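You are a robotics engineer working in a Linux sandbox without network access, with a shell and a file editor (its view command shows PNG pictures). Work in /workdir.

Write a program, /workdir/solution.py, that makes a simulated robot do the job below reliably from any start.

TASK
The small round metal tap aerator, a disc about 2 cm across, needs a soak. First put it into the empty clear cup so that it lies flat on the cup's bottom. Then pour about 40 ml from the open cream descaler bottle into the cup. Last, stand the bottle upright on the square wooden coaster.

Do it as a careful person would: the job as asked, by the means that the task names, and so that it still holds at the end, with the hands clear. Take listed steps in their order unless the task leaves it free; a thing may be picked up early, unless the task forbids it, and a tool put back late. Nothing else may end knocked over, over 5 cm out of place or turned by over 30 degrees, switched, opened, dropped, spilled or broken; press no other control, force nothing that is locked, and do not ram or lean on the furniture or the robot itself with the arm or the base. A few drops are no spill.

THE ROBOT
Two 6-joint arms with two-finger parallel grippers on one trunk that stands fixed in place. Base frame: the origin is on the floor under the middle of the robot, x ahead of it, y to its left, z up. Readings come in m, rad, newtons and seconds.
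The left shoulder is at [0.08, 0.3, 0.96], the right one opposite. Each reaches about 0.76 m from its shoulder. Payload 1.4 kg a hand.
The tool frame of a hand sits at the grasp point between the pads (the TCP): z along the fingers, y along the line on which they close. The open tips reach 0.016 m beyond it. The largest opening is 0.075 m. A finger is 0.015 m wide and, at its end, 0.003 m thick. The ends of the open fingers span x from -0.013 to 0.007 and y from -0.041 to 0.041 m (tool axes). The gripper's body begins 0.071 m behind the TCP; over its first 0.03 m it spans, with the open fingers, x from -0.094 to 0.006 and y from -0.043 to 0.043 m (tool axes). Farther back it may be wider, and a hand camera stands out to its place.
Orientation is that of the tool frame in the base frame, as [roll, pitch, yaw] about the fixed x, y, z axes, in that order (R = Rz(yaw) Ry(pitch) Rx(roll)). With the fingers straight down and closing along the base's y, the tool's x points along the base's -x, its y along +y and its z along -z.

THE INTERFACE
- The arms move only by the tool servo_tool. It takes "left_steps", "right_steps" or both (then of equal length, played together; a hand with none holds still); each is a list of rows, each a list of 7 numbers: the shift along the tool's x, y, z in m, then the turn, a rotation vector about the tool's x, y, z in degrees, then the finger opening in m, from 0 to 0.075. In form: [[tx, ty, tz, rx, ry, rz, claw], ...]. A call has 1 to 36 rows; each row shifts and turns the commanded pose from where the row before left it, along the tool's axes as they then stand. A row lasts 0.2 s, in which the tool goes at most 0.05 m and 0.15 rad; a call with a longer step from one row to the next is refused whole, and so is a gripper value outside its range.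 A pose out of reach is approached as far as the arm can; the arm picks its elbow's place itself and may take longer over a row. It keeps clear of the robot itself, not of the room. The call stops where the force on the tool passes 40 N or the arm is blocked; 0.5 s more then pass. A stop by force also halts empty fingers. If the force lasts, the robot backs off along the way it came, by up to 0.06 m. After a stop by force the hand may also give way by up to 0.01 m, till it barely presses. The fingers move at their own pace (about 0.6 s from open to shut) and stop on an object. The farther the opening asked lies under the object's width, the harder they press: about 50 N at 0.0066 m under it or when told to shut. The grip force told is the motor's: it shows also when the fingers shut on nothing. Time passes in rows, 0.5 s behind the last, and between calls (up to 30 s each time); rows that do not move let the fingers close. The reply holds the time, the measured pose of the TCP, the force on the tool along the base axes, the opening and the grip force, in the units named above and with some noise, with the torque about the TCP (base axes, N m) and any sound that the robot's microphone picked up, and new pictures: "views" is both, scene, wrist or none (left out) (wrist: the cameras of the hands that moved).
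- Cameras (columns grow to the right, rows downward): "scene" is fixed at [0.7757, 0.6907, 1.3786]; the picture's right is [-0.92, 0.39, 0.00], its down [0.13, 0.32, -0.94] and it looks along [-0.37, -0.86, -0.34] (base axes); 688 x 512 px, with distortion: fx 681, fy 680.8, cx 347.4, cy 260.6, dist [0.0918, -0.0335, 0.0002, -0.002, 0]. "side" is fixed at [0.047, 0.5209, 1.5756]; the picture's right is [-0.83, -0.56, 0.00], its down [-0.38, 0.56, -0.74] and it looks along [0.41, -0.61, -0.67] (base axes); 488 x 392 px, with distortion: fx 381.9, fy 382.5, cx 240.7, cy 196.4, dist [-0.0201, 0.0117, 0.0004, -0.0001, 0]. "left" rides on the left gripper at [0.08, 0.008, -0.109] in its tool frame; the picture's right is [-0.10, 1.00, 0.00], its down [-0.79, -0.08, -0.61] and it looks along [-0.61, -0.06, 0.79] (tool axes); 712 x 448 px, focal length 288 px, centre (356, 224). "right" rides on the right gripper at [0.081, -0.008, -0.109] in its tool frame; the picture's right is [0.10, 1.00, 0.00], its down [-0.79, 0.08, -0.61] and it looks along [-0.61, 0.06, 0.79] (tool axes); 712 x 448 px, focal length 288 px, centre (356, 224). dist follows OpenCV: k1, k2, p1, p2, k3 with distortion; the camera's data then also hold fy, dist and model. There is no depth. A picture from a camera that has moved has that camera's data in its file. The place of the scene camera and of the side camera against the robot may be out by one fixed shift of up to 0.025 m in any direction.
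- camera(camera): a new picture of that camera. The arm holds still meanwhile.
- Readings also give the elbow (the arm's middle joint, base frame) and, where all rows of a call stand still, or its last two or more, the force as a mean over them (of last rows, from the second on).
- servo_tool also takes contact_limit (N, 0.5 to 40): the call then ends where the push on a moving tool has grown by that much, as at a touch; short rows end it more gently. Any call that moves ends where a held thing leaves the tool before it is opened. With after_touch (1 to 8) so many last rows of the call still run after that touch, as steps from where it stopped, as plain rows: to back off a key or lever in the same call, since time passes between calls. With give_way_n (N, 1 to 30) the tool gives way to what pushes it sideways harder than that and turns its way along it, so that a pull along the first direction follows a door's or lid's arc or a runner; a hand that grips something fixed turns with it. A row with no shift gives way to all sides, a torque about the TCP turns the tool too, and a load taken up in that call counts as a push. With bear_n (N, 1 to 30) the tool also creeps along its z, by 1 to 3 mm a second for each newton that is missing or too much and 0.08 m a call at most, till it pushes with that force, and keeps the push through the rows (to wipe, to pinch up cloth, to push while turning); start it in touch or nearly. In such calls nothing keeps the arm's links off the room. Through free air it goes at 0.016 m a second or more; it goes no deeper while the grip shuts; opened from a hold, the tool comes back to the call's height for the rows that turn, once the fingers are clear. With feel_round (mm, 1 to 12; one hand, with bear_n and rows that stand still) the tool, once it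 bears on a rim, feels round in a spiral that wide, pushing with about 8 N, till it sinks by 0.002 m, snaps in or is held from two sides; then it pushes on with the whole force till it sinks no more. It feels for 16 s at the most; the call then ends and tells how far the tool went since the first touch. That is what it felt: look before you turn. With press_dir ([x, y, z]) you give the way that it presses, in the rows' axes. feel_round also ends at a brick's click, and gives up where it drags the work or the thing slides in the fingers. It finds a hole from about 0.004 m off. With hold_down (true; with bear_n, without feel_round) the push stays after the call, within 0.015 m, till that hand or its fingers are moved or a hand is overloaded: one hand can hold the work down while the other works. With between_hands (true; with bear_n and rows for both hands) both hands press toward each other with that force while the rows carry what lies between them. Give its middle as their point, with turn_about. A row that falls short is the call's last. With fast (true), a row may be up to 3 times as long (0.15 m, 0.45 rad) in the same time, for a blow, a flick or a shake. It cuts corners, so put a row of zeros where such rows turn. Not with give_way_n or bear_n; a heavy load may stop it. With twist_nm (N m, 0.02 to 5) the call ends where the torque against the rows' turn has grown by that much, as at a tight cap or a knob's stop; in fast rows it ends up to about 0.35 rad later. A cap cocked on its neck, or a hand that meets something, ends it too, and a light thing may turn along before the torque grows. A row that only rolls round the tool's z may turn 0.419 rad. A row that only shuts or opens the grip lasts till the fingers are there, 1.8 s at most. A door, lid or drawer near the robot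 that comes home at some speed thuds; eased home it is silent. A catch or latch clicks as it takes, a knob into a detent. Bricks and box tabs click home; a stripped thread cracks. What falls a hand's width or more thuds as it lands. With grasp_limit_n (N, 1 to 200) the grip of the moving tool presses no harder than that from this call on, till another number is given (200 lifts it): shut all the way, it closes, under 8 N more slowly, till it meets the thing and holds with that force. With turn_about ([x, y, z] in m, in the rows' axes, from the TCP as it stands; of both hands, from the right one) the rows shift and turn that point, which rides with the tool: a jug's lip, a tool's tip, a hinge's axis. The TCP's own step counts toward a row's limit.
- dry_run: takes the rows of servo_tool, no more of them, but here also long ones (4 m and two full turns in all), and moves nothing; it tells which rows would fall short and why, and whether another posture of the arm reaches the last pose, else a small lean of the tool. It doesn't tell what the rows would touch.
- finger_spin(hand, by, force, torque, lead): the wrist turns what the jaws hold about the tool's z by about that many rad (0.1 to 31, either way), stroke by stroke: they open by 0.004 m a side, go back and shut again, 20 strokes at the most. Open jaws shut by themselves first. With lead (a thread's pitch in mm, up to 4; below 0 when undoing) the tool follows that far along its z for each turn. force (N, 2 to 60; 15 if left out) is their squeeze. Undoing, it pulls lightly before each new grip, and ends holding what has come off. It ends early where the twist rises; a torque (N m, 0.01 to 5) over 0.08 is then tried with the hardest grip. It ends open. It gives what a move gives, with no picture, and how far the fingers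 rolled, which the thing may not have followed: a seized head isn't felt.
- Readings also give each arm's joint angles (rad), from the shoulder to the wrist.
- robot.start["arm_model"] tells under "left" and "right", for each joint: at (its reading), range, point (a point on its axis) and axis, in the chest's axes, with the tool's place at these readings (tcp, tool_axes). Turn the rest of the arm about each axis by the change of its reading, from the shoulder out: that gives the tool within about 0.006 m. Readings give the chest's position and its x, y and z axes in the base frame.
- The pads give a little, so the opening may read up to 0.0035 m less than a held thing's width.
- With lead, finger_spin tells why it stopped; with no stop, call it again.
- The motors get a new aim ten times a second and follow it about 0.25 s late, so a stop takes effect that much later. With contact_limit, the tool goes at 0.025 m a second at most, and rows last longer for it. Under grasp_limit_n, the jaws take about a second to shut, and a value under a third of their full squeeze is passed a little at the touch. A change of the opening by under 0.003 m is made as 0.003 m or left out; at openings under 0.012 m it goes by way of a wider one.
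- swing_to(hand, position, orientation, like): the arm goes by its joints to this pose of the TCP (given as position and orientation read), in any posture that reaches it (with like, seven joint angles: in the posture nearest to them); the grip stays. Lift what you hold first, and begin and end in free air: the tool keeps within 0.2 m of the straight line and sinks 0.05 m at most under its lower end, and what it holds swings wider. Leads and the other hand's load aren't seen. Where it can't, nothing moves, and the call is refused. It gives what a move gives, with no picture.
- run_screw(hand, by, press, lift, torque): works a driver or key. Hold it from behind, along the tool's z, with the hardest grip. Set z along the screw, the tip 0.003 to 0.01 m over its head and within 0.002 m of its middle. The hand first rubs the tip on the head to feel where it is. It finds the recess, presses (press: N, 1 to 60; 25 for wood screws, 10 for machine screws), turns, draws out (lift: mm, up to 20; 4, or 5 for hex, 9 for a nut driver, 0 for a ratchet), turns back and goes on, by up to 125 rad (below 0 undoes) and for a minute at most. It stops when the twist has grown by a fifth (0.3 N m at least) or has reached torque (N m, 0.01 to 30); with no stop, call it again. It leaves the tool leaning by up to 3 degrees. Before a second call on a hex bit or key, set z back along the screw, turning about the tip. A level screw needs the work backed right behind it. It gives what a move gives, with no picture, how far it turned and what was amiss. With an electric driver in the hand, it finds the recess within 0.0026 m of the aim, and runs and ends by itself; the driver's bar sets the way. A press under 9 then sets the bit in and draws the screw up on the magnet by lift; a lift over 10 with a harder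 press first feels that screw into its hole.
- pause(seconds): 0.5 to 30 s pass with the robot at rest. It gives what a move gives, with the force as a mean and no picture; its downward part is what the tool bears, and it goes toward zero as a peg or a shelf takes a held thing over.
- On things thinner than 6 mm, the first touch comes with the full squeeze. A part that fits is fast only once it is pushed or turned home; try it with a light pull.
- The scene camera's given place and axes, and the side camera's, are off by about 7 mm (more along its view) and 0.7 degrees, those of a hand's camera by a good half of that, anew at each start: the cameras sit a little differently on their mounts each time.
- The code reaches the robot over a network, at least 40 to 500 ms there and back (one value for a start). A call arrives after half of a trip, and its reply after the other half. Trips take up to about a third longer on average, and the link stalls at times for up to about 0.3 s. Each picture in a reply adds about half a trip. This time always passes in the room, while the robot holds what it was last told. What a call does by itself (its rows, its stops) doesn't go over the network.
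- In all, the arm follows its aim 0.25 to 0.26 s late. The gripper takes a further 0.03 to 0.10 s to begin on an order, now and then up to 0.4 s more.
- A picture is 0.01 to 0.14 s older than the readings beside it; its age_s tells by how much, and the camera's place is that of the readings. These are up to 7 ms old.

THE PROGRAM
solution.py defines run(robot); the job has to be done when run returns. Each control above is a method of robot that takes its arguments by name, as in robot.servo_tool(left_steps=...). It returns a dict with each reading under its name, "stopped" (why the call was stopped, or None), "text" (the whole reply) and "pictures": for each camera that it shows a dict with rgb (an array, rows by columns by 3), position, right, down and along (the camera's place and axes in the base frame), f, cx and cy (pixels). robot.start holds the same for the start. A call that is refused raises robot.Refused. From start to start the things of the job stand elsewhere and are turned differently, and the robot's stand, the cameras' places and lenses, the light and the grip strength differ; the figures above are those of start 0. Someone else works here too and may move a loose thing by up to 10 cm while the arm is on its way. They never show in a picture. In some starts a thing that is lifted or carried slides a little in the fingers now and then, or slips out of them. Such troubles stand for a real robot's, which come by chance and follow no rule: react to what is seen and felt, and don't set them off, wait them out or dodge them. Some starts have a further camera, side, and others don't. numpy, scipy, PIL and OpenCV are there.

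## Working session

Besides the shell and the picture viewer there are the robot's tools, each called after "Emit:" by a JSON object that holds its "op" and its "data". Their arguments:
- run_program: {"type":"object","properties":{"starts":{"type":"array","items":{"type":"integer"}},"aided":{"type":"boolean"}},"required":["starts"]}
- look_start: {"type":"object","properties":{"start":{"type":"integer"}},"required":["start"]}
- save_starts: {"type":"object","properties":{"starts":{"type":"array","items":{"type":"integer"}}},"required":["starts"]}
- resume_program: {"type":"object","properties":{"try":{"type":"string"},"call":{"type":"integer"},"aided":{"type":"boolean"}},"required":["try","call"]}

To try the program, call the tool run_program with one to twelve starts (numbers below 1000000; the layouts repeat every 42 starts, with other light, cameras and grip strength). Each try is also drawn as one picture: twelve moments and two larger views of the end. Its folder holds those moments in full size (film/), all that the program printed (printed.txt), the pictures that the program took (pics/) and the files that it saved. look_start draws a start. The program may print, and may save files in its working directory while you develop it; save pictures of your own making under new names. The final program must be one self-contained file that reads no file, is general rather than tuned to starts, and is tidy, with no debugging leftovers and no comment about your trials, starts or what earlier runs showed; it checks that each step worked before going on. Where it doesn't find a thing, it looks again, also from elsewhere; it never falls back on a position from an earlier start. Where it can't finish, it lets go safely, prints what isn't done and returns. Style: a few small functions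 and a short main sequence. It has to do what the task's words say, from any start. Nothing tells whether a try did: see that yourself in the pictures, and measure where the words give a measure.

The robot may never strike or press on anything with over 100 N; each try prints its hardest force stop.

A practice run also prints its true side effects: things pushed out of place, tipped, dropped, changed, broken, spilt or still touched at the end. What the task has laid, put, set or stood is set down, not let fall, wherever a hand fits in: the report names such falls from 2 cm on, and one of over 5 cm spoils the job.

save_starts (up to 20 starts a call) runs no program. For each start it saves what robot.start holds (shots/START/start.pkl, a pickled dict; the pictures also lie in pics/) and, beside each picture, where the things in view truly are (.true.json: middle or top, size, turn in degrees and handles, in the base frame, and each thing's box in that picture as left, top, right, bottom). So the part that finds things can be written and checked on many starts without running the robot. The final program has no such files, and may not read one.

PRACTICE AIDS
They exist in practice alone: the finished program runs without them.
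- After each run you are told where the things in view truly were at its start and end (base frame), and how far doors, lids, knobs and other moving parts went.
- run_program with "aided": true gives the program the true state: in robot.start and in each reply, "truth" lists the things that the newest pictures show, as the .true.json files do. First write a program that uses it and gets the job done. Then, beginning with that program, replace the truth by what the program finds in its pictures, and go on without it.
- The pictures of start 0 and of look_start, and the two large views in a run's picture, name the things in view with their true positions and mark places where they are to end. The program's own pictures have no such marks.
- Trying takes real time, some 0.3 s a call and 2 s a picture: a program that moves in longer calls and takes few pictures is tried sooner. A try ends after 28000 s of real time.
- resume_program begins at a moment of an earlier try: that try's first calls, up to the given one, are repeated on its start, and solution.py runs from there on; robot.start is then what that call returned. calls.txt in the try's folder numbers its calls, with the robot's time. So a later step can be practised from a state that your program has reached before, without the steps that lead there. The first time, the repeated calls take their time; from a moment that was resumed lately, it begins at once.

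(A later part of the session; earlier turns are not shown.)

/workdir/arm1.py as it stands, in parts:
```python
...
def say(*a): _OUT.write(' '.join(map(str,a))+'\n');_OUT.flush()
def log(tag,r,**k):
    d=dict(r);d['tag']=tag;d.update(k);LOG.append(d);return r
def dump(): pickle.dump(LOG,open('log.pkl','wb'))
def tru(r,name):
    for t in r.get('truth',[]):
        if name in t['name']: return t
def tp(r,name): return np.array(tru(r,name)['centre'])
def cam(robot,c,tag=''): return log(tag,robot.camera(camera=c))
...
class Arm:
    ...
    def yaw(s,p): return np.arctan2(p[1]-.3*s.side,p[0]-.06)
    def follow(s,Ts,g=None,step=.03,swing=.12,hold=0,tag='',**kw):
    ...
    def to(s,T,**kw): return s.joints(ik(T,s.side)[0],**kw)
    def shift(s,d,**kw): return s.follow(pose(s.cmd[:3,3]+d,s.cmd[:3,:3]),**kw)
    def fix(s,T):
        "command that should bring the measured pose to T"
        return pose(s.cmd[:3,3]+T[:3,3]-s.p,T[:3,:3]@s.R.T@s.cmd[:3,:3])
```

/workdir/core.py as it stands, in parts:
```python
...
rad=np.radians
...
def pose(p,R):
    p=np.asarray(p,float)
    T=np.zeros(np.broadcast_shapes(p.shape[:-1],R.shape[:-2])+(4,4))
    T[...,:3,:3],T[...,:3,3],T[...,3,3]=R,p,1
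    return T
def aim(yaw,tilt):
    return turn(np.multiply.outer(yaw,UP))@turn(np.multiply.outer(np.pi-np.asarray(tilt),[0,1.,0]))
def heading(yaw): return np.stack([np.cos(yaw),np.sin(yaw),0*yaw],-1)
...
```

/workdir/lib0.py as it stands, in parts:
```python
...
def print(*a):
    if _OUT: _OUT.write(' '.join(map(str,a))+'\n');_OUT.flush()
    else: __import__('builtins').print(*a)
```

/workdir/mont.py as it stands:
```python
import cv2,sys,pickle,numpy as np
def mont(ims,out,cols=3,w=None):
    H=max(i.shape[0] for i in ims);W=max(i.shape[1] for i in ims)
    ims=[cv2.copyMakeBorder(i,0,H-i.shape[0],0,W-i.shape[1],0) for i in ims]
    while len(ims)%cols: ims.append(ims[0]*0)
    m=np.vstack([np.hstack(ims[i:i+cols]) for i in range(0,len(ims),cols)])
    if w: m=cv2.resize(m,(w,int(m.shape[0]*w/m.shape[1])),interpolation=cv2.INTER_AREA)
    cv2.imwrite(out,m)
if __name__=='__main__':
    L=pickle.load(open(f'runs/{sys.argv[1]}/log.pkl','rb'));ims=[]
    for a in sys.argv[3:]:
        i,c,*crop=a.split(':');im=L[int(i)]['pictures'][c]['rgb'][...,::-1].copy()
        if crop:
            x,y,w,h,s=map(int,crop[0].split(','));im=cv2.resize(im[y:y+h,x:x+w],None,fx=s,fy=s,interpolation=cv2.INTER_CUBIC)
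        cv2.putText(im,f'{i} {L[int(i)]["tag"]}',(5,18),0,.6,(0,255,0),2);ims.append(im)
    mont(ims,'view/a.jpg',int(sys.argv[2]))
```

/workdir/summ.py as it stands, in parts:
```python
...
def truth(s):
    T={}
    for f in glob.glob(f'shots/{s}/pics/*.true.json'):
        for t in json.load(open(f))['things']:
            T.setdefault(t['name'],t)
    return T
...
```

View /workdir/view/a.jpg

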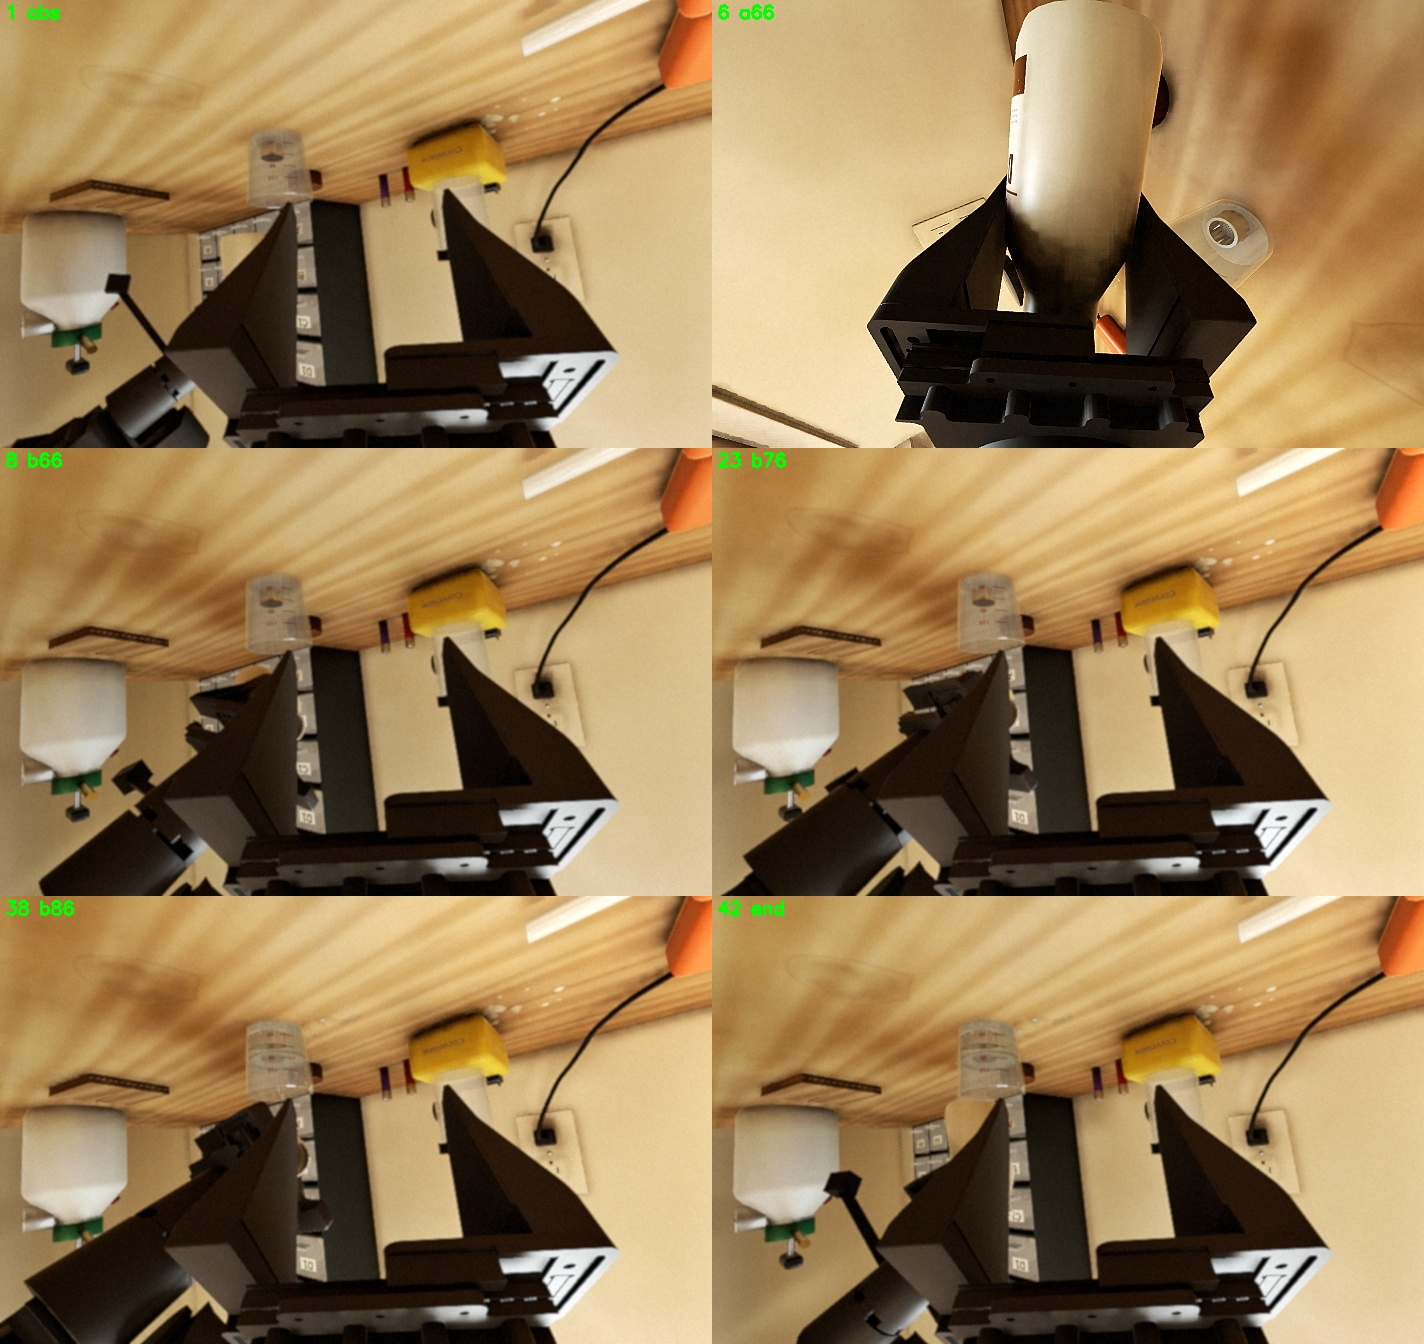

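```bash
cd /workdir && python3 mont.py 009_start0 4 $(for i in 23 25 26 28 29 31 32 34 35 37 38 42; do echo $i:left:230,110,100,110,4; done)
```

```text
(no output)
```

View /workdir/view/a.jpg

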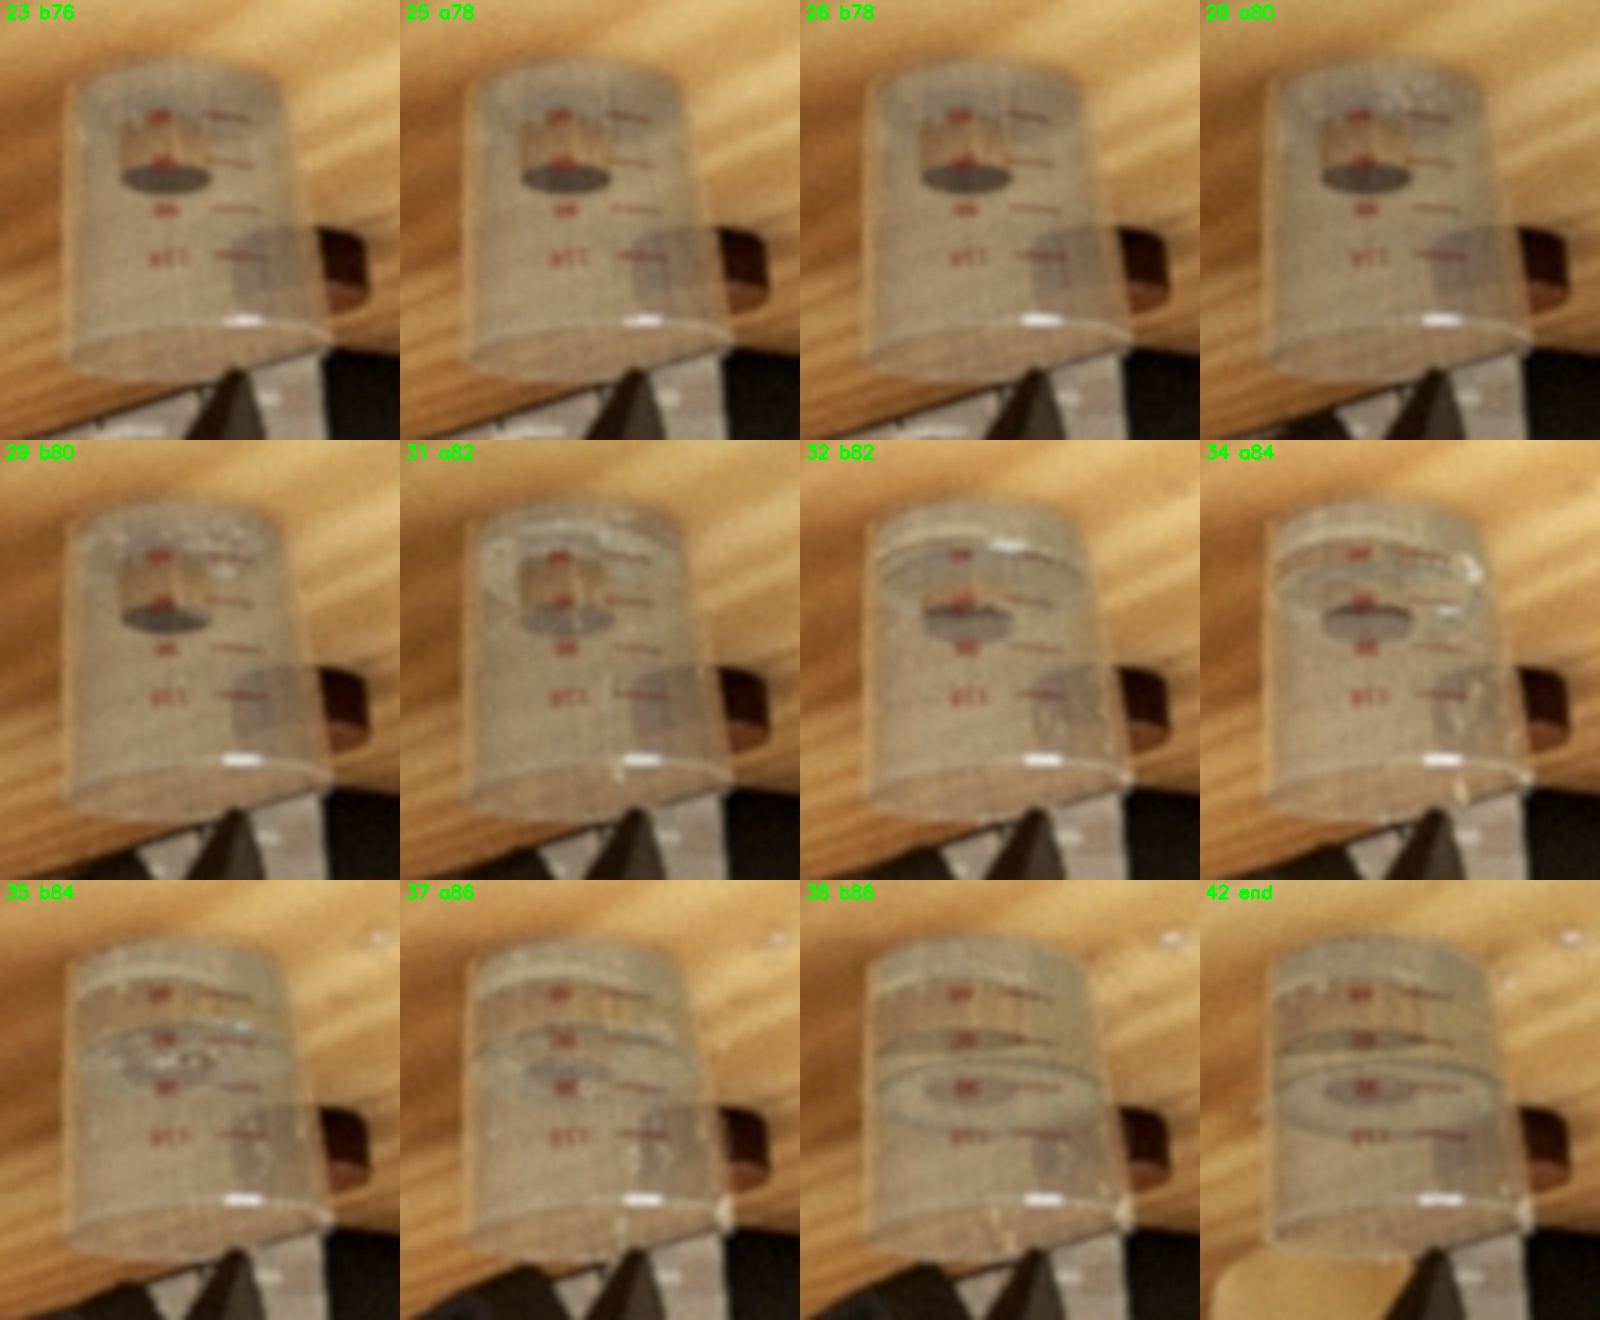

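```bash
cd /workdir && cat summ.py && cat > t1.py <<'E'
from summ import truth
import numpy as np
for s in range(32):
    T=truth(s);o=[]
    for k in('aerator','cup','descaler','coaster'):
        c=[v for n,v in T.items() if k in n and 'cap' not in n]
        if not c: o.append('   none');continue
        p=np.array(c[0].get('centre',c[0].get('top')))
        o.append('%s (%.2f,%5.2f) L%.2f R%.2f'%(k[:3],p[0],p[1],np.hypot(p[0]-.06,p[1]-.3),np.hypot(p[0]-.06,p[1]+.3)))
    print('%2d'%s,' | '.join(o))
print(truth(0))
E
python3 t1.py; ls runs/009_start0; cat runs/009_start0/printed.txt | tail -20
```

```text
import pickle,json,glob,os,sys
import numpy as np
def truth(s):
    T={}
    for f in glob.glob(f'shots/{s}/pics/*.true.json'):
        for t in json.load(open(f))['things']:
            T.setdefault(t['name'],t)
    return T
if __name__=='__main__':
  for s in sorted(int(x) for x in os.listdir('shots')):
    d=pickle.load(open(f'shots/{s}/start.pkl','rb'))
    T=truth(s)
    print(s,list(d['pictures']),d['pictures']['scene']['position'],d['pictures']['scene']['rgb'].shape,d['pictures']['scene']['f'],d['left_position'],d['chest position'])
    for n,t in T.items():
        if any(k in n for k in('aerator','cup','descaler','coaster')):
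            print('    ',n,t['centre'],t.get('size'),t.get('yaw'),t.get('foot_top_z'))
    print('     other:',[(n,t['centre'][:2]) for n,t in T.items() if 'size' in t and not any(k in n for k in('aerator','cup','descaler','coaster'))])
 0 aer (0.42,-0.02) L0.49 R0.46 | cup (0.61, 0.04) L0.61 R0.64 | des (0.68,-0.15) L0.77 R0.64 | coa (0.54,-0.22) L0.71 R0.48
 1 aer (0.65,-0.06) L0.69 R0.64 | cup (0.53,-0.15) L0.65 R0.49 | des (0.74,-0.17) L0.83 R0.70 | coa (0.51,-0.31) L0.76 R0.45
 2 aer (0.48, 0.04) L0.50 R0.54 | cup (0.45,-0.06) L0.53 R0.46 | des (0.65,-0.28) L0.83 R0.59 | coa (0.48,-0.27) L0.71 R0.42
 3 aer (0.62, 0.11) L0.59 R0.69 | cup (0.53, 0.12) L0.50 R0.63 | des (0.72, 0.01) L0.72 R0.73 | coa (0.51,-0.10) L0.60 R0.49
 4 aer (0.66, 0.21) L0.61 R0.79 | cup (0.46, 0.11) L0.45 R0.58 | des (0.74,-0.04) L0.76 R0.72 | coa (0.47,-0.07) L0.56 R0.47
 5 aer (0.59, 0.23) L0.54 R0.75 | cup (0.49, 0.09) L0.48 R0.58 | des (0.72,-0.11) L0.77 R0.69 | coa (0.60,-0.19) L0.73 R0.55
 6 aer (0.42, 0.20) L0.38 R0.62 | cup (0.64,-0.05) L0.68 R0.63 | des (0.62,-0.23) L0.78 R0.57 | coa (0.51,-0.20) L0.67 R0.46
 7 aer (0.55, 0.07) L0.54 R0.61 | cup (0.51,-0.06) L0.58 R0.51 | des (0.60,-0.03) L0.64 R0.61 | coa (0.58,-0.17) L0.70 R0.54
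 8 aer (0.48, 0.22) L0.43 R0.67 | cup (0.71, 0.15) L0.66 R0.79 | des (0.71,-0.06) L0.74 R0.69 | coa (0.53,-0.01) L0.56 R0.56
 9 aer (0.57, 0.11) L0.54 R0.65 | cup (0.71, 0.00) L0.72 R0.72 | des (0.77,-0.15) L0.85 R0.73 | coa (0.55,-0.13) L0.65 R0.52
10 aer (0.54, 0.07) L0.54 R0.61 | cup (0.60,-0.02) L0.63 R0.61 | des (0.74, 0.03) L0.73 R0.75 | coa (0.68,-0.15) L0.77 R0.64
11 aer (0.51, 0.17) L0.47 R0.64 | cup (0.45,-0.02) L0.51 R0.48 | des (0.61,-0.07) L0.67 R0.60 | coa (0.42,-0.13) L0.56 R0.40
12 aer (0.69, 0.14) L0.65 R0.76 | cup (0.53,-0.04) L0.57 R0.54 | des (0.69,-0.07) L0.73 R0.68 | coa (0.52,-0.17) L0.66 R0.48
13 aer (0.43, 0.01) L0.47 R0.48 | cup (0.49,-0.11) L0.59 R0.47 | des (0.69,-0.29) L0.87 R0.64 | coa (0.45,-0.21) L0.64 R0.40
14 aer (0.60, 0.14) L0.57 R0.70 | cup (0.51, 0.12) L0.49 R0.62 | des (0.67,-0.00) L0.68 R0.68 | coa (0.51,-0.07) L0.58 R0.50
15 aer (0.51, 0.11) L0.49 R0.60 | cup (0.67, 0.15) L0.63 R0.76 | des (0.70,-0.10) L0.75 R0.67 | coa (0.55,-0.16) L0.68 R0.51
16 aer (0.60, 0.12) L0.57 R0.69 | cup (0.70, 0.03) L0.69 R0.72 | des (0.64,-0.14) L0.73 R0.61 | coa (0.49,-0.20) L0.66 R0.44
17 aer (0.71, 0.20) L0.66 R0.82 | cup (0.54, 0.07) L0.53 R0.61 | des (0.64, 0.05) L0.63 R0.67 | coa (0.63,-0.14) L0.72 R0.60
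18 aer (0.49, 0.14) L0.46 R0.61 | cup (0.64, 0.20) L0.59 R0.76 | des (0.66,-0.03) L0.68 R0.66 | coa (0.55,-0.14) L0.66 R0.51
19 aer (0.65, 0.22) L0.60 R0.79 | cup (0.72, 0.19) L0.67 R0.82 | des (0.68,-0.01) L0.69 R0.69 | coa (0.61,-0.17) L0.72 R0.57
20 aer (0.65, 0.10) L0.62 R0.71 | cup (0.65, 0.17) L0.60 R0.76 | des (0.57, 0.08) L0.56 R0.64 | coa (0.63,-0.11) L0.70 R0.60
21 aer (0.68, 0.15) L0.64 R0.77 | cup (0.73,-0.06) L0.76 R0.71 | des (0.62,-0.12) L0.70 R0.59 | coa (0.69,-0.26) L0.85 R0.64
22 aer (0.59, 0.28) L0.53 R0.79 | cup (0.60, 0.07) L0.58 R0.65 | des (0.69,-0.01) L0.70 R0.69 | coa (0.54,-0.17) L0.67 R0.50
23 aer (0.61, 0.06) L0.60 R0.65 | cup (0.52, 0.07) L0.52 R0.59 | des (0.69,-0.12) L0.75 R0.65 | coa (0.56,-0.11) L0.65 R0.53
24 aer (0.72, 0.10) L0.69 R0.78 | cup (0.54, 0.04) L0.54 R0.58 | des (0.76,-0.11) L0.81 R0.73 | coa (0.59,-0.15) L0.70 R0.55
25 aer (0.69, 0.17) L0.65 R0.79 | cup (0.58, 0.03) L0.59 R0.62 | des (0.81,-0.13) L0.87 R0.77 | coa (0.55,-0.08) L0.61 R0.53
26 aer (0.63, 0.18) L0.58 R0.75 | cup (0.51, 0.04) L0.52 R0.56 | des (0.72,-0.04) L0.75 R0.71 | coa (0.50,-0.09) L0.59 R0.49
27 aer (0.58, 0.21) L0.53 R0.73 | cup (0.58, 0.11) L0.55 R0.66 | des (0.57,-0.06) L0.62 R0.56 | coa (0.51,-0.15) L0.64 R0.48
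28 aer (0.61, 0.13) L0.58 R0.70 | cup (0.65, 0.07) L0.64 R0.70 | des (0.66,-0.20) L0.78 R0.61 | coa (0.59,-0.09) L0.66 R0.57
29 aer (0.43,-0.16) L0.59 R0.40 | cup (0.63,-0.09) L0.69 R0.61 | des (0.69,-0.32) L0.88 R0.63 | coa (0.57,-0.34) L0.82 R0.51
30 aer (0.50, 0.12) L0.47 R0.61 | cup (0.63,-0.04) L0.66 R0.63 | des (0.61,-0.15) L0.71 R0.57 | coa (0.46,-0.34) L0.76 R0.40
31 aer (0.71, 0.18) L0.66 R0.81 | cup (0.67, 0.05) L0.66 R0.70 | des (0.75,-0.10) L0.80 R0.72 | coa (0.59,-0.17) L0.71 R0.54
{'tap aerator': {'name': 'tap aerator', 'centre': [0.425, -0.021, 0.906], 'size': [0.022, 0.021, 0.012], 'yaw': 65.0, 'tilt': 0, 'foot_top_z': [0.9, 0.912], 'box': [235, 212, 244, 222]}, 'dosing cup': {'name': 'dosing cup', 'centre': [0.607, 0.037, 0.93], 'size': [0.06, 0.057, 0.06], 'yaw': -147.0, 'tilt': 0, 'foot_top_z': [0.9, 0.96], 'box': [152, 178, 178, 210]}, 'descaler bottle': {'name': 'descaler bottle', 'centre': [0.683, -0.151, 0.965], 'size': [0.06, 0.058, 0.13], 'yaw': 32.0, 'tilt': 0, 'foot_top_z': [0.9, 1.03], 'box': [178, 114, 201, 162]}, 'split wooden coaster': {'name': 'split wooden coaster', 'centre': [0.538, -0.224, 0.906], 'size': [0.09, 0.09, 0.012], 'yaw': 74.0, 'tilt': 0, 'foot_top_z': [0.9, 0.912], 'box': [224, 145, 268, 175]}, 'paint pad': {'name': 'paint pad', 'centre': [0.43, 0.21, 0.927], 'size': [0.08, 0.05, 0.055], 'yaw': -90.0, 'tilt': 0, 'foot_top_z': [0.9, 0.955]}, 'touch-up paint tray': {'name': 'touch-up paint tray', 'centre': [0.43, 0.46, 0.91], 'size': [0.1, 0.07, 0.02], 'yaw': -90.0, 'tilt': 0, 'foot_top_z': [0.9, 0.92], 'box': [37, 347, 113, 398]}, 'pressure sprayer': {'name': 'pressure sprayer', 'centre': [0.53, -0.411, 1.006], 'size': [0.234, 0.124, 0.212], 'yaw': -90.0, 'tilt': 0, 'foot_top_z': [0.9, 1.112], 'box': [261, 63, 305, 143]}, 'right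 tool drawer': {'name': 'right tool drawer', 'centre': [0.536, -0.23, 0.761], 'handles': [[0.338, -0.23, 0.782]], 'moves': 'slides', 'axis': [-1.0, 0.0, 0.0], 'now': 0.0, 'shut_open': [0.0, 0.336], 'box': [227, 167, 333, 303]}, 'left tool drawer': {'name': 'left tool drawer', 'centre': [0.536, 0.43, 0.761], 'handles': [[0.338, 0.43, 0.782]], 'moves': 'slides', 'axis': [-1.0, 0.0, 0.0], 'now': 0.0, 'shut_open': [0.0, 0.336], 'box': [137, 291, 227, 398]}, 'glue gun switch': {'name': 'glue gun switch', 'centre': [0.622, 0.362, 0.935], 'handles': [[0.622, 0.363, 0.938]], 'moves': 'turns', 'axis': [1.0, 0.0, 0.0], 'pivot': [0.622, 0.36, 0.93], 'now': -0.0, 'shut_open': [0.0, 40.0], 'box': [46, 277, 54, 283]}, 'sprayer vent key': {'name': 'sprayer vent key', 'centre': [0.576, -0.41, 1.056], 'handles': [[0.578, -0.41, 1.058]], 'moves': 'slides', 'axis': [-0.71, 0.0, -0.71], 'now': -0.0, 'shut_open': [0.0, 0.003]}, 'glue gun': {'name': 'glue gun', 'centre': [0.669, 0.35, 0.915], 'size': [0.22, 0.133, 0.03], 'yaw': -90.0, 'tilt': 0, 'foot_top_z': [0.9, 0.93], 'handles': [[0.695, 0.326, 0.915]], 'box': [9, 244, 103, 325]}, 'sprayer pump handle': {'name': 'sprayer pump handle', 'centre': [0.53, -0.41, 1.141], 'handles': [[0.53, -0.41, 1.141]], 'moves': 'slides', 'axis': [0.0, 0.0, 1.0], 'now': -0.0, 'shut_open': [0.0, 0.09], 'box': [278, 53, 294, 72]}, 'sprayer thumb trigger': {'name': 'sprayer thumb trigger', 'centre': [0.53, -0.472, 1.105], 'handles': [[0.53, -0.472, 1.108]], 'moves': 'slides', 'axis': [0.0, 0.0, -1.0], 'now': -0.0, 'shut_open': [0.0, 0.003]}, 'glue gun trigger': {'name': 'glue gun trigger', 'centre': [0.672, 0.367, 0.915], 'handles': [[0.675, 0.372, 0.915]], 'moves': 'slides', 'axis': [0.0, -1.0, 0.0], 'now': -0.0, 'shut_open': [0.0, 0.014], 'box': [27, 269, 45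, 283]}, 'dish soap bottle flip lid': {'name': 'dish soap bottle flip lid', 'centre': [0.134, -0.682, 0.776], 'handles': [[0.135, -0.666, 0.778]], 'moves': 'turns', 'axis': [1.0, -0.02, 0.0], 'pivot': [0.134, -0.699, 0.773], 'now': -0.0, 'shut_open': [0.0, 150.0]}}
calls.txt
film
film.png
log.pkl
out.txt
pics
printed.txt
solution.py
```

```bash
cd /workdir && python3 mont.py 007_start20 2 2:left 4:right 7:left 10:right 5:scene 6:side; cat exp3.py | head -40; cat vis0.py
```

```text
def run(robot):
  try:
    log('start',robot.start)
    L,R=Arm(robot,'left',MODEL),Arm(robot,'right',MODEL);R.g=0
    c=np.array([.605,.038,.9])
    y=L.yaw(c);d=np.array([np.cos(y),np.sin(y),0])
    L.to(c+[-.03,.17,.13],aim(rad(-25),rad(45)),tag='obs',views='both')
    r=R.last=L.last
    r=R.go(R.p+[0,0,.03],tag='up',views='wrist')
    b=tp(r,'descaler');ob=R.R.T@(b-R.p)
    Rg=aim(0,rad(60)) # bottle upright in hand
    y=R.yaw(c+[0,-.07,0]);k=-np.array([np.cos(y),np.sin(y),0]);d=np.cross(k,[0,0,1])
    def pose(phi):
        Q=rv(k*phi);u=Q@[0,0,1];e=Q@d
        h=np.interp(np.degrees(phi),[0,45,60,75,90],[.14,.06,.04,.025,.018])
        lip=c+[0,0,.06+h]-d*np.interp(np.degrees(phi),[0,45],[.04,.01])
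        ctr=lip-e*.016-u*.065
        Rt=Q@aim(y,rad(60))
        return ctr-Rt@ob,Rt
    R.go(*pose(0),tag='pre',step=.015)
    r=R.go(*pose(rad(25)),tag='pre',step=.015,hold=1,views='wrist')
    for a in list(range(45,100,4)):
        r=R.go(*pose(rad(a)),tag=f'a{a}',step=.015,turn=.04,hold=8,views='both')
        print(tru(r,'descaler'),tru(r,'dosing')['centre'],(pose(rad(a))[0]+pose(rad(a))[1]@ob).round(3))
        cam(robot,'left',f'a{a}')
        if a>92:break
    r=R.go(*pose(rad(45)),tag='back',step=.03)
    cam(robot,'left','end');cam(robot,'side','end')
  finally:
    dump()
import numpy as np,cv2,pickle
from lib0 import *
def proj(pic,P):
    d=(P-pic['position'])@np.array([pic['right'],pic['down'],pic['along']]).T
    z=np.maximum(d[...,2],1e-3);x=d[...,0]/z;y=d[...,1]/z
    if 'dist' in pic:
        k1,k2,p1,p2,_=pic['dist'];r=np.minimum(x*x+y*y,1.);k=1+k1*r+k2*r*r
        x,y=x*k+2*p1*x*y+p2*(r+2*x*x),y*k+p1*(r+2*y*y)+2*p2*x*y
    return np.stack([pic['f']*x+pic['cx']-.5,pic.get('fy',pic['f'])*y+pic['cy']-.5],-1)
PROF={'aerator':[(.011,0),(.011,.012)],'dosing':[(.025,0),(.03,.06)],'descaler bottle':[(.026,0),(.03,.006),(.03,.09),(.018,.115),(.018,.13)],'descaler cap':[(.021,0),(.021,.02)]}
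def ring(c,r,z,n=48):
    a=np.linspace(0,2*np.pi,n);return np.c_[c[0]+r*np.cos(a),c[1]+r*np.sin(a),np.full(n,z)]
def poly(im,uv,col,s=1): cv2.polylines(im,[np.round(((uv+.5)*s-.5)*16).clip(-1e6,1e6).astype(np.int32)],False,col,1,cv2.LINE_AA,4)
def overlay(pic,truth,s=1):
    im=cv2.resize(pic['rgb'][...,::-1],None,fx=s,fy=s,interpolation=cv2.INTER_CUBIC)
    for t in truth:
        for n,pr in PROF.items():
            if n in t['name'] and t.get('tilt',0)%180==0:
                for r,z in pr: poly(im,proj(pic,ring(t['centre'],r,t['foot_top_z'][0]+z)),(255,0,0),s)
        if 'coaster' in t['name']:
            a=rad(t['yaw']+45)+np.arange(5)*np.pi/2
            poly(im,proj(pic,np.c_[t['centre'][0]+.0636*np.cos(a),t['centre'][1]+.0636*np.sin(a),np.full(5,.912)]),(255,0,0),s)
    return im
```

View /workdir/view/a.jpg

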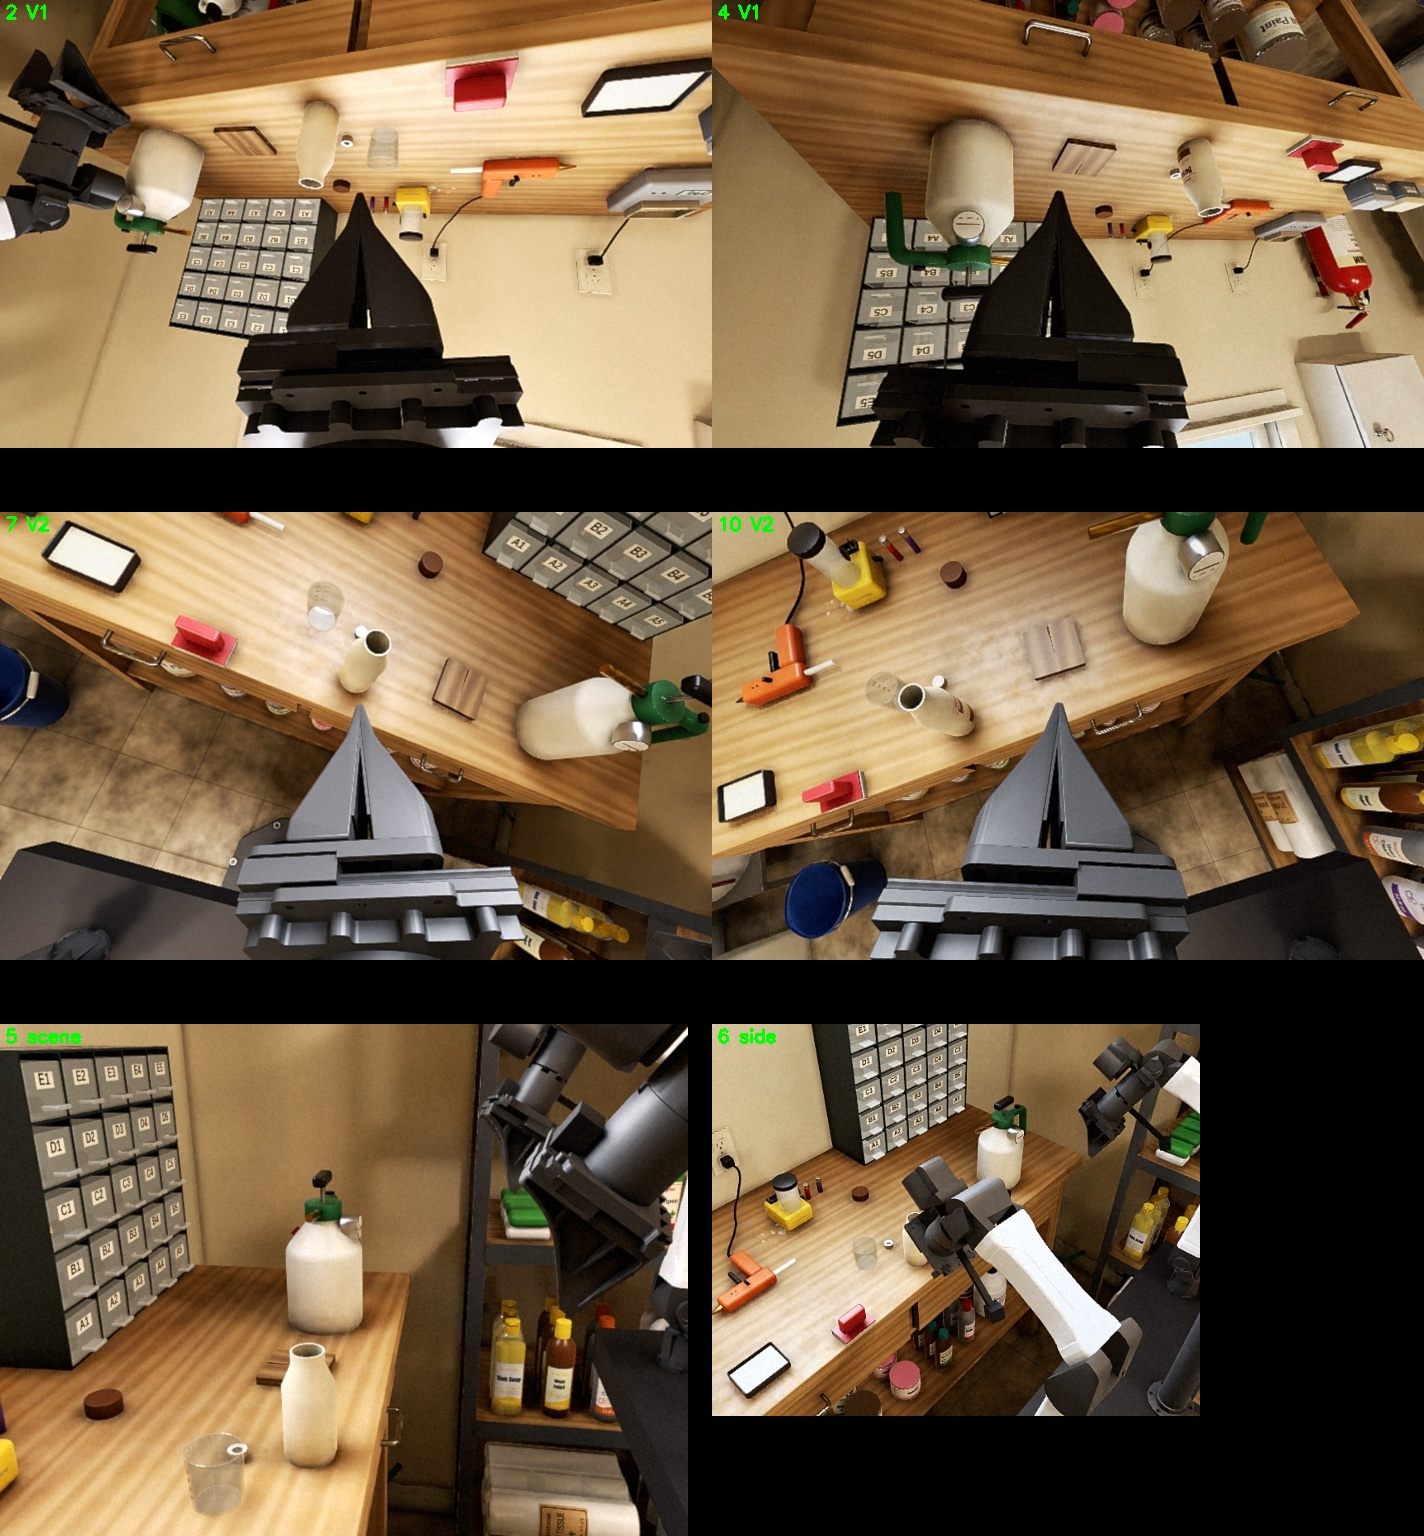

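```bash
cd /workdir && cat > exp6.py <<'E'
def settle(A,T,n=7,tol=.0015,tag='',**kw):
    A.follow(T,tag=tag,**kw)
    for i in range(n):
        if np.linalg.norm(A.p-T[:3,3])<tol: break
        A.follow(A.fix(T),tag='  fix')
def run(robot):
  try:
    log('start',robot.start)
    L,R=Arm(robot,'left'),Arm(robot,'right')
    for A in(L,R): A.follow(pose([.27,.3*A.side,1.0],aim(0,0)),tag='up')
    R.to(pose([.4,-.3,1.08],aim(0,rad(45))),tag='out')
    p=np.array([.68,-.24,.99]);y=R.yaw(p)
    R.follow(pose(p-[0,0,-.05],aim(y,rad(70))),tag='over')
    settle(R,pose(p,aim(y,rad(70))),tag='low')
    for i in range(14):
        R.shift([0,0,-.005],tag='down',hold=2)
        say('   camz',R.p[2]+(R.R@[.08,0,-.109])[2])
        if R.p[2]-R.cmd[2,3]>.025: break
    cam(robot,'side');cam(robot,'scene')
    R.shift([0,0,.15],tag='up')
    R.follow(pose([.4,-.3,1.08],aim(0,rad(45))),tag='out')
    c=np.array([.70,.03,.9]);r=cam(robot,'side');c=tp(r,'dosing');c[2]=.95
    y=L.yaw(c);t=rad(60);d=heading(y)
    L.to(pose([.4,.3,1.08],aim(0,rad(45))),tag='out')
    L.follow(pose(c-d*.06+[0,0,.07],aim(y,t)),tag='over',views='wrist')
    settle(L,pose(c-d*.06+[0,0,.01],aim(y,t)),tag='pre')
    cam(robot,'left','pre')
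    settle(L,pose(c-d*.005,aim(y,t)),tag='at')
    cam(robot,'left','at')
    r=L.follow(L.cmd,g=0,hold=5,grasp_limit_n=10,tag='grip',views='both');say(tru(r,'dosing'))
    r=L.shift([0,0,.02],tag='lift',views='both');say(tru(r,'dosing'))
    c2=np.array([.58,-.02,.95]);y=L.yaw(c2)
    r=L.follow(pose(c2+[0,0,.02],aim(y,t)),step=.015,tag='carry',views='both');say(tru(r,'dosing'))
    r=L.shift([0,0,-.025],step=.005,tag='down',views='both');say(tru(r,'dosing'))
    r=L.follow(L.cmd,g=.075,hold=3,tag='open',views='both');say(tru(r,'dosing'))
    L.shift(-heading(y)*.05+[0,0,.08],tag='away',views='both')
  finally:
    dump()
E
cat core.py arm1.py exp6.py > solution.py
```

```text
(no output)
```

Emit:
{"op": "run_program", "data": {"starts": [16], "aided": true}}

```text
start 16: the program ran to its end; ended at 56 s after 42 calls; force stops 0; side effects: dose cup was pushed out of place; paint pad was pushed out of place; picture: runs/010_start16/film.png
truly, at the start (base frame, m): tap aerator middle [0.604, 0.119, 0.906], turned 90.0 degrees; dosing cup middle [0.698, 0.025, 0.93], turned -166.0 degrees; descaler bottle middle [0.644, -0.136, 0.965], turned 124.0 degrees; split wooden coaster middle [0.491, -0.204, 0.906], turned 98.0 degrees; touch-up paint tray middle [0.53, 0.46, 0.91], turned -90.0 degrees; paint pad middle [0.53, 0.135, 0.927], turned -90.0 degrees; right tool drawer middle [0.636, -0.23, 0.761], slid to 0.0 (shut 0.0, open 0.336); left tool drawer middle [0.636, 0.43, 0.761], slid to 0.0 (shut 0.0, open 0.336); pressure sprayer middle [0.63, -0.486, 1.006], turned -90.0 degrees; glue gun switch middle [0.722, 0.362, 0.935], turned to -0.0 degrees (shut 0.0, open 40.0); glue gun middle [0.769, 0.35, 0.915], turned -90.0 degrees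; trimmer battery middle [0.58, 0.6, 0.932], turned -90.0 degrees; sprayer vent key middle [0.676, -0.485, 1.056], slid to -0.0 (shut 0.0, open 0.003); glue gun trigger middle [0.772, 0.367, 0.915], slid to -0.0 (shut 0.0, open 0.014); sprayer pump handle middle [0.63, -0.485, 1.141], slid to -0.0 (shut 0.0, open 0.09); dish soap bottle flip lid middle [0.234, -0.682, 0.776], turned to -0.0 degrees (shut 0.0, open 150.0)
truly, at the end (base frame, m): tap aerator middle [0.609, 0.121, 0.906], turned 91.0 degrees; dosing cup middle [0.589, -0.019, 0.93], turned -174.0 degrees; descaler bottle middle [0.644, -0.136, 0.965], turned 124.0 degrees; split wooden coaster middle [0.491, -0.204, 0.906], turned 98.0 degrees; paint pad middle [0.563, 0.129, 0.927], turned -59.0 degrees; descaler cap middle [0.8, -0.03, 0.91], turned 0.0 degrees; sprayer pump handle middle [0.63, -0.485, 1.141], slid to -0.0 (shut 0.0, open 0.09); pressure sprayer middle [0.63, -0.486, 1.006], turned -90.0 degrees; sprayer vent key middle [0.676, -0.485, 1.056], slid to -0.0 (shut 0.0, open 0.003); sprayer thumb trigger middle [0.63, -0.547, 1.105], slid to -0.0 (shut 0.0, open 0.003); lantern middle [0.87, 0.15, 0.966], turned 0.0 degrees; lantern switch middle [0.887, 0.102, 0.928], turned to 0.0 degrees (shut 0.0, open 40.0); rechargeable battery middle [0.9, 0.03, 0.925], turned 0.0 degrees; rechargeable battery middle [0.9, 0.07, 0.925], turned 0.0 degrees; glue gun switch middle [0.722, 0.362, 0.935], turned to -0.0 degrees (shut 0.0, open 40.0); glue gun middle [0.769, 0.35, 0.915], turned -90.0 degrees
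truly, parts that move: right tool drawer slides from 0 (shut) to 336 (open) mm: 0 at the start, 0 to 0 on the way, 0 at the end; left tool drawer slides from 0 (shut) to 336 (open) mm: 0 at the start, 0 to 0 on the way, 0 at the end; glue gun switch turns from 0 (shut) to 40 (open) degrees: -0 at the start, -0 to -0 on the way, -0 at the end; sprayer vent key slides from 0 (shut) to 3 (open) mm: -0 at the start, -0 to -0 on the way, -0 at the end; glue gun trigger slides from 0 (shut) to 14 (open) mm: -0 at the start, -0 to -0 on the way, -0 at the end; sprayer pump handle slides from 0 (shut) to 90 (open) mm: -0 at the start, -0 to -0 on the way, -0 at the end; dish soap bottle flip lid turns from 0 (shut) to 150 (open) degrees: -0 at the start, -0 to -0 on the way, -0 at the end; parts drawer b2 slides from 0 (shut) to 105 (open) mm: 0 at the start, 0 to 0 on the way, 0 at the end
```

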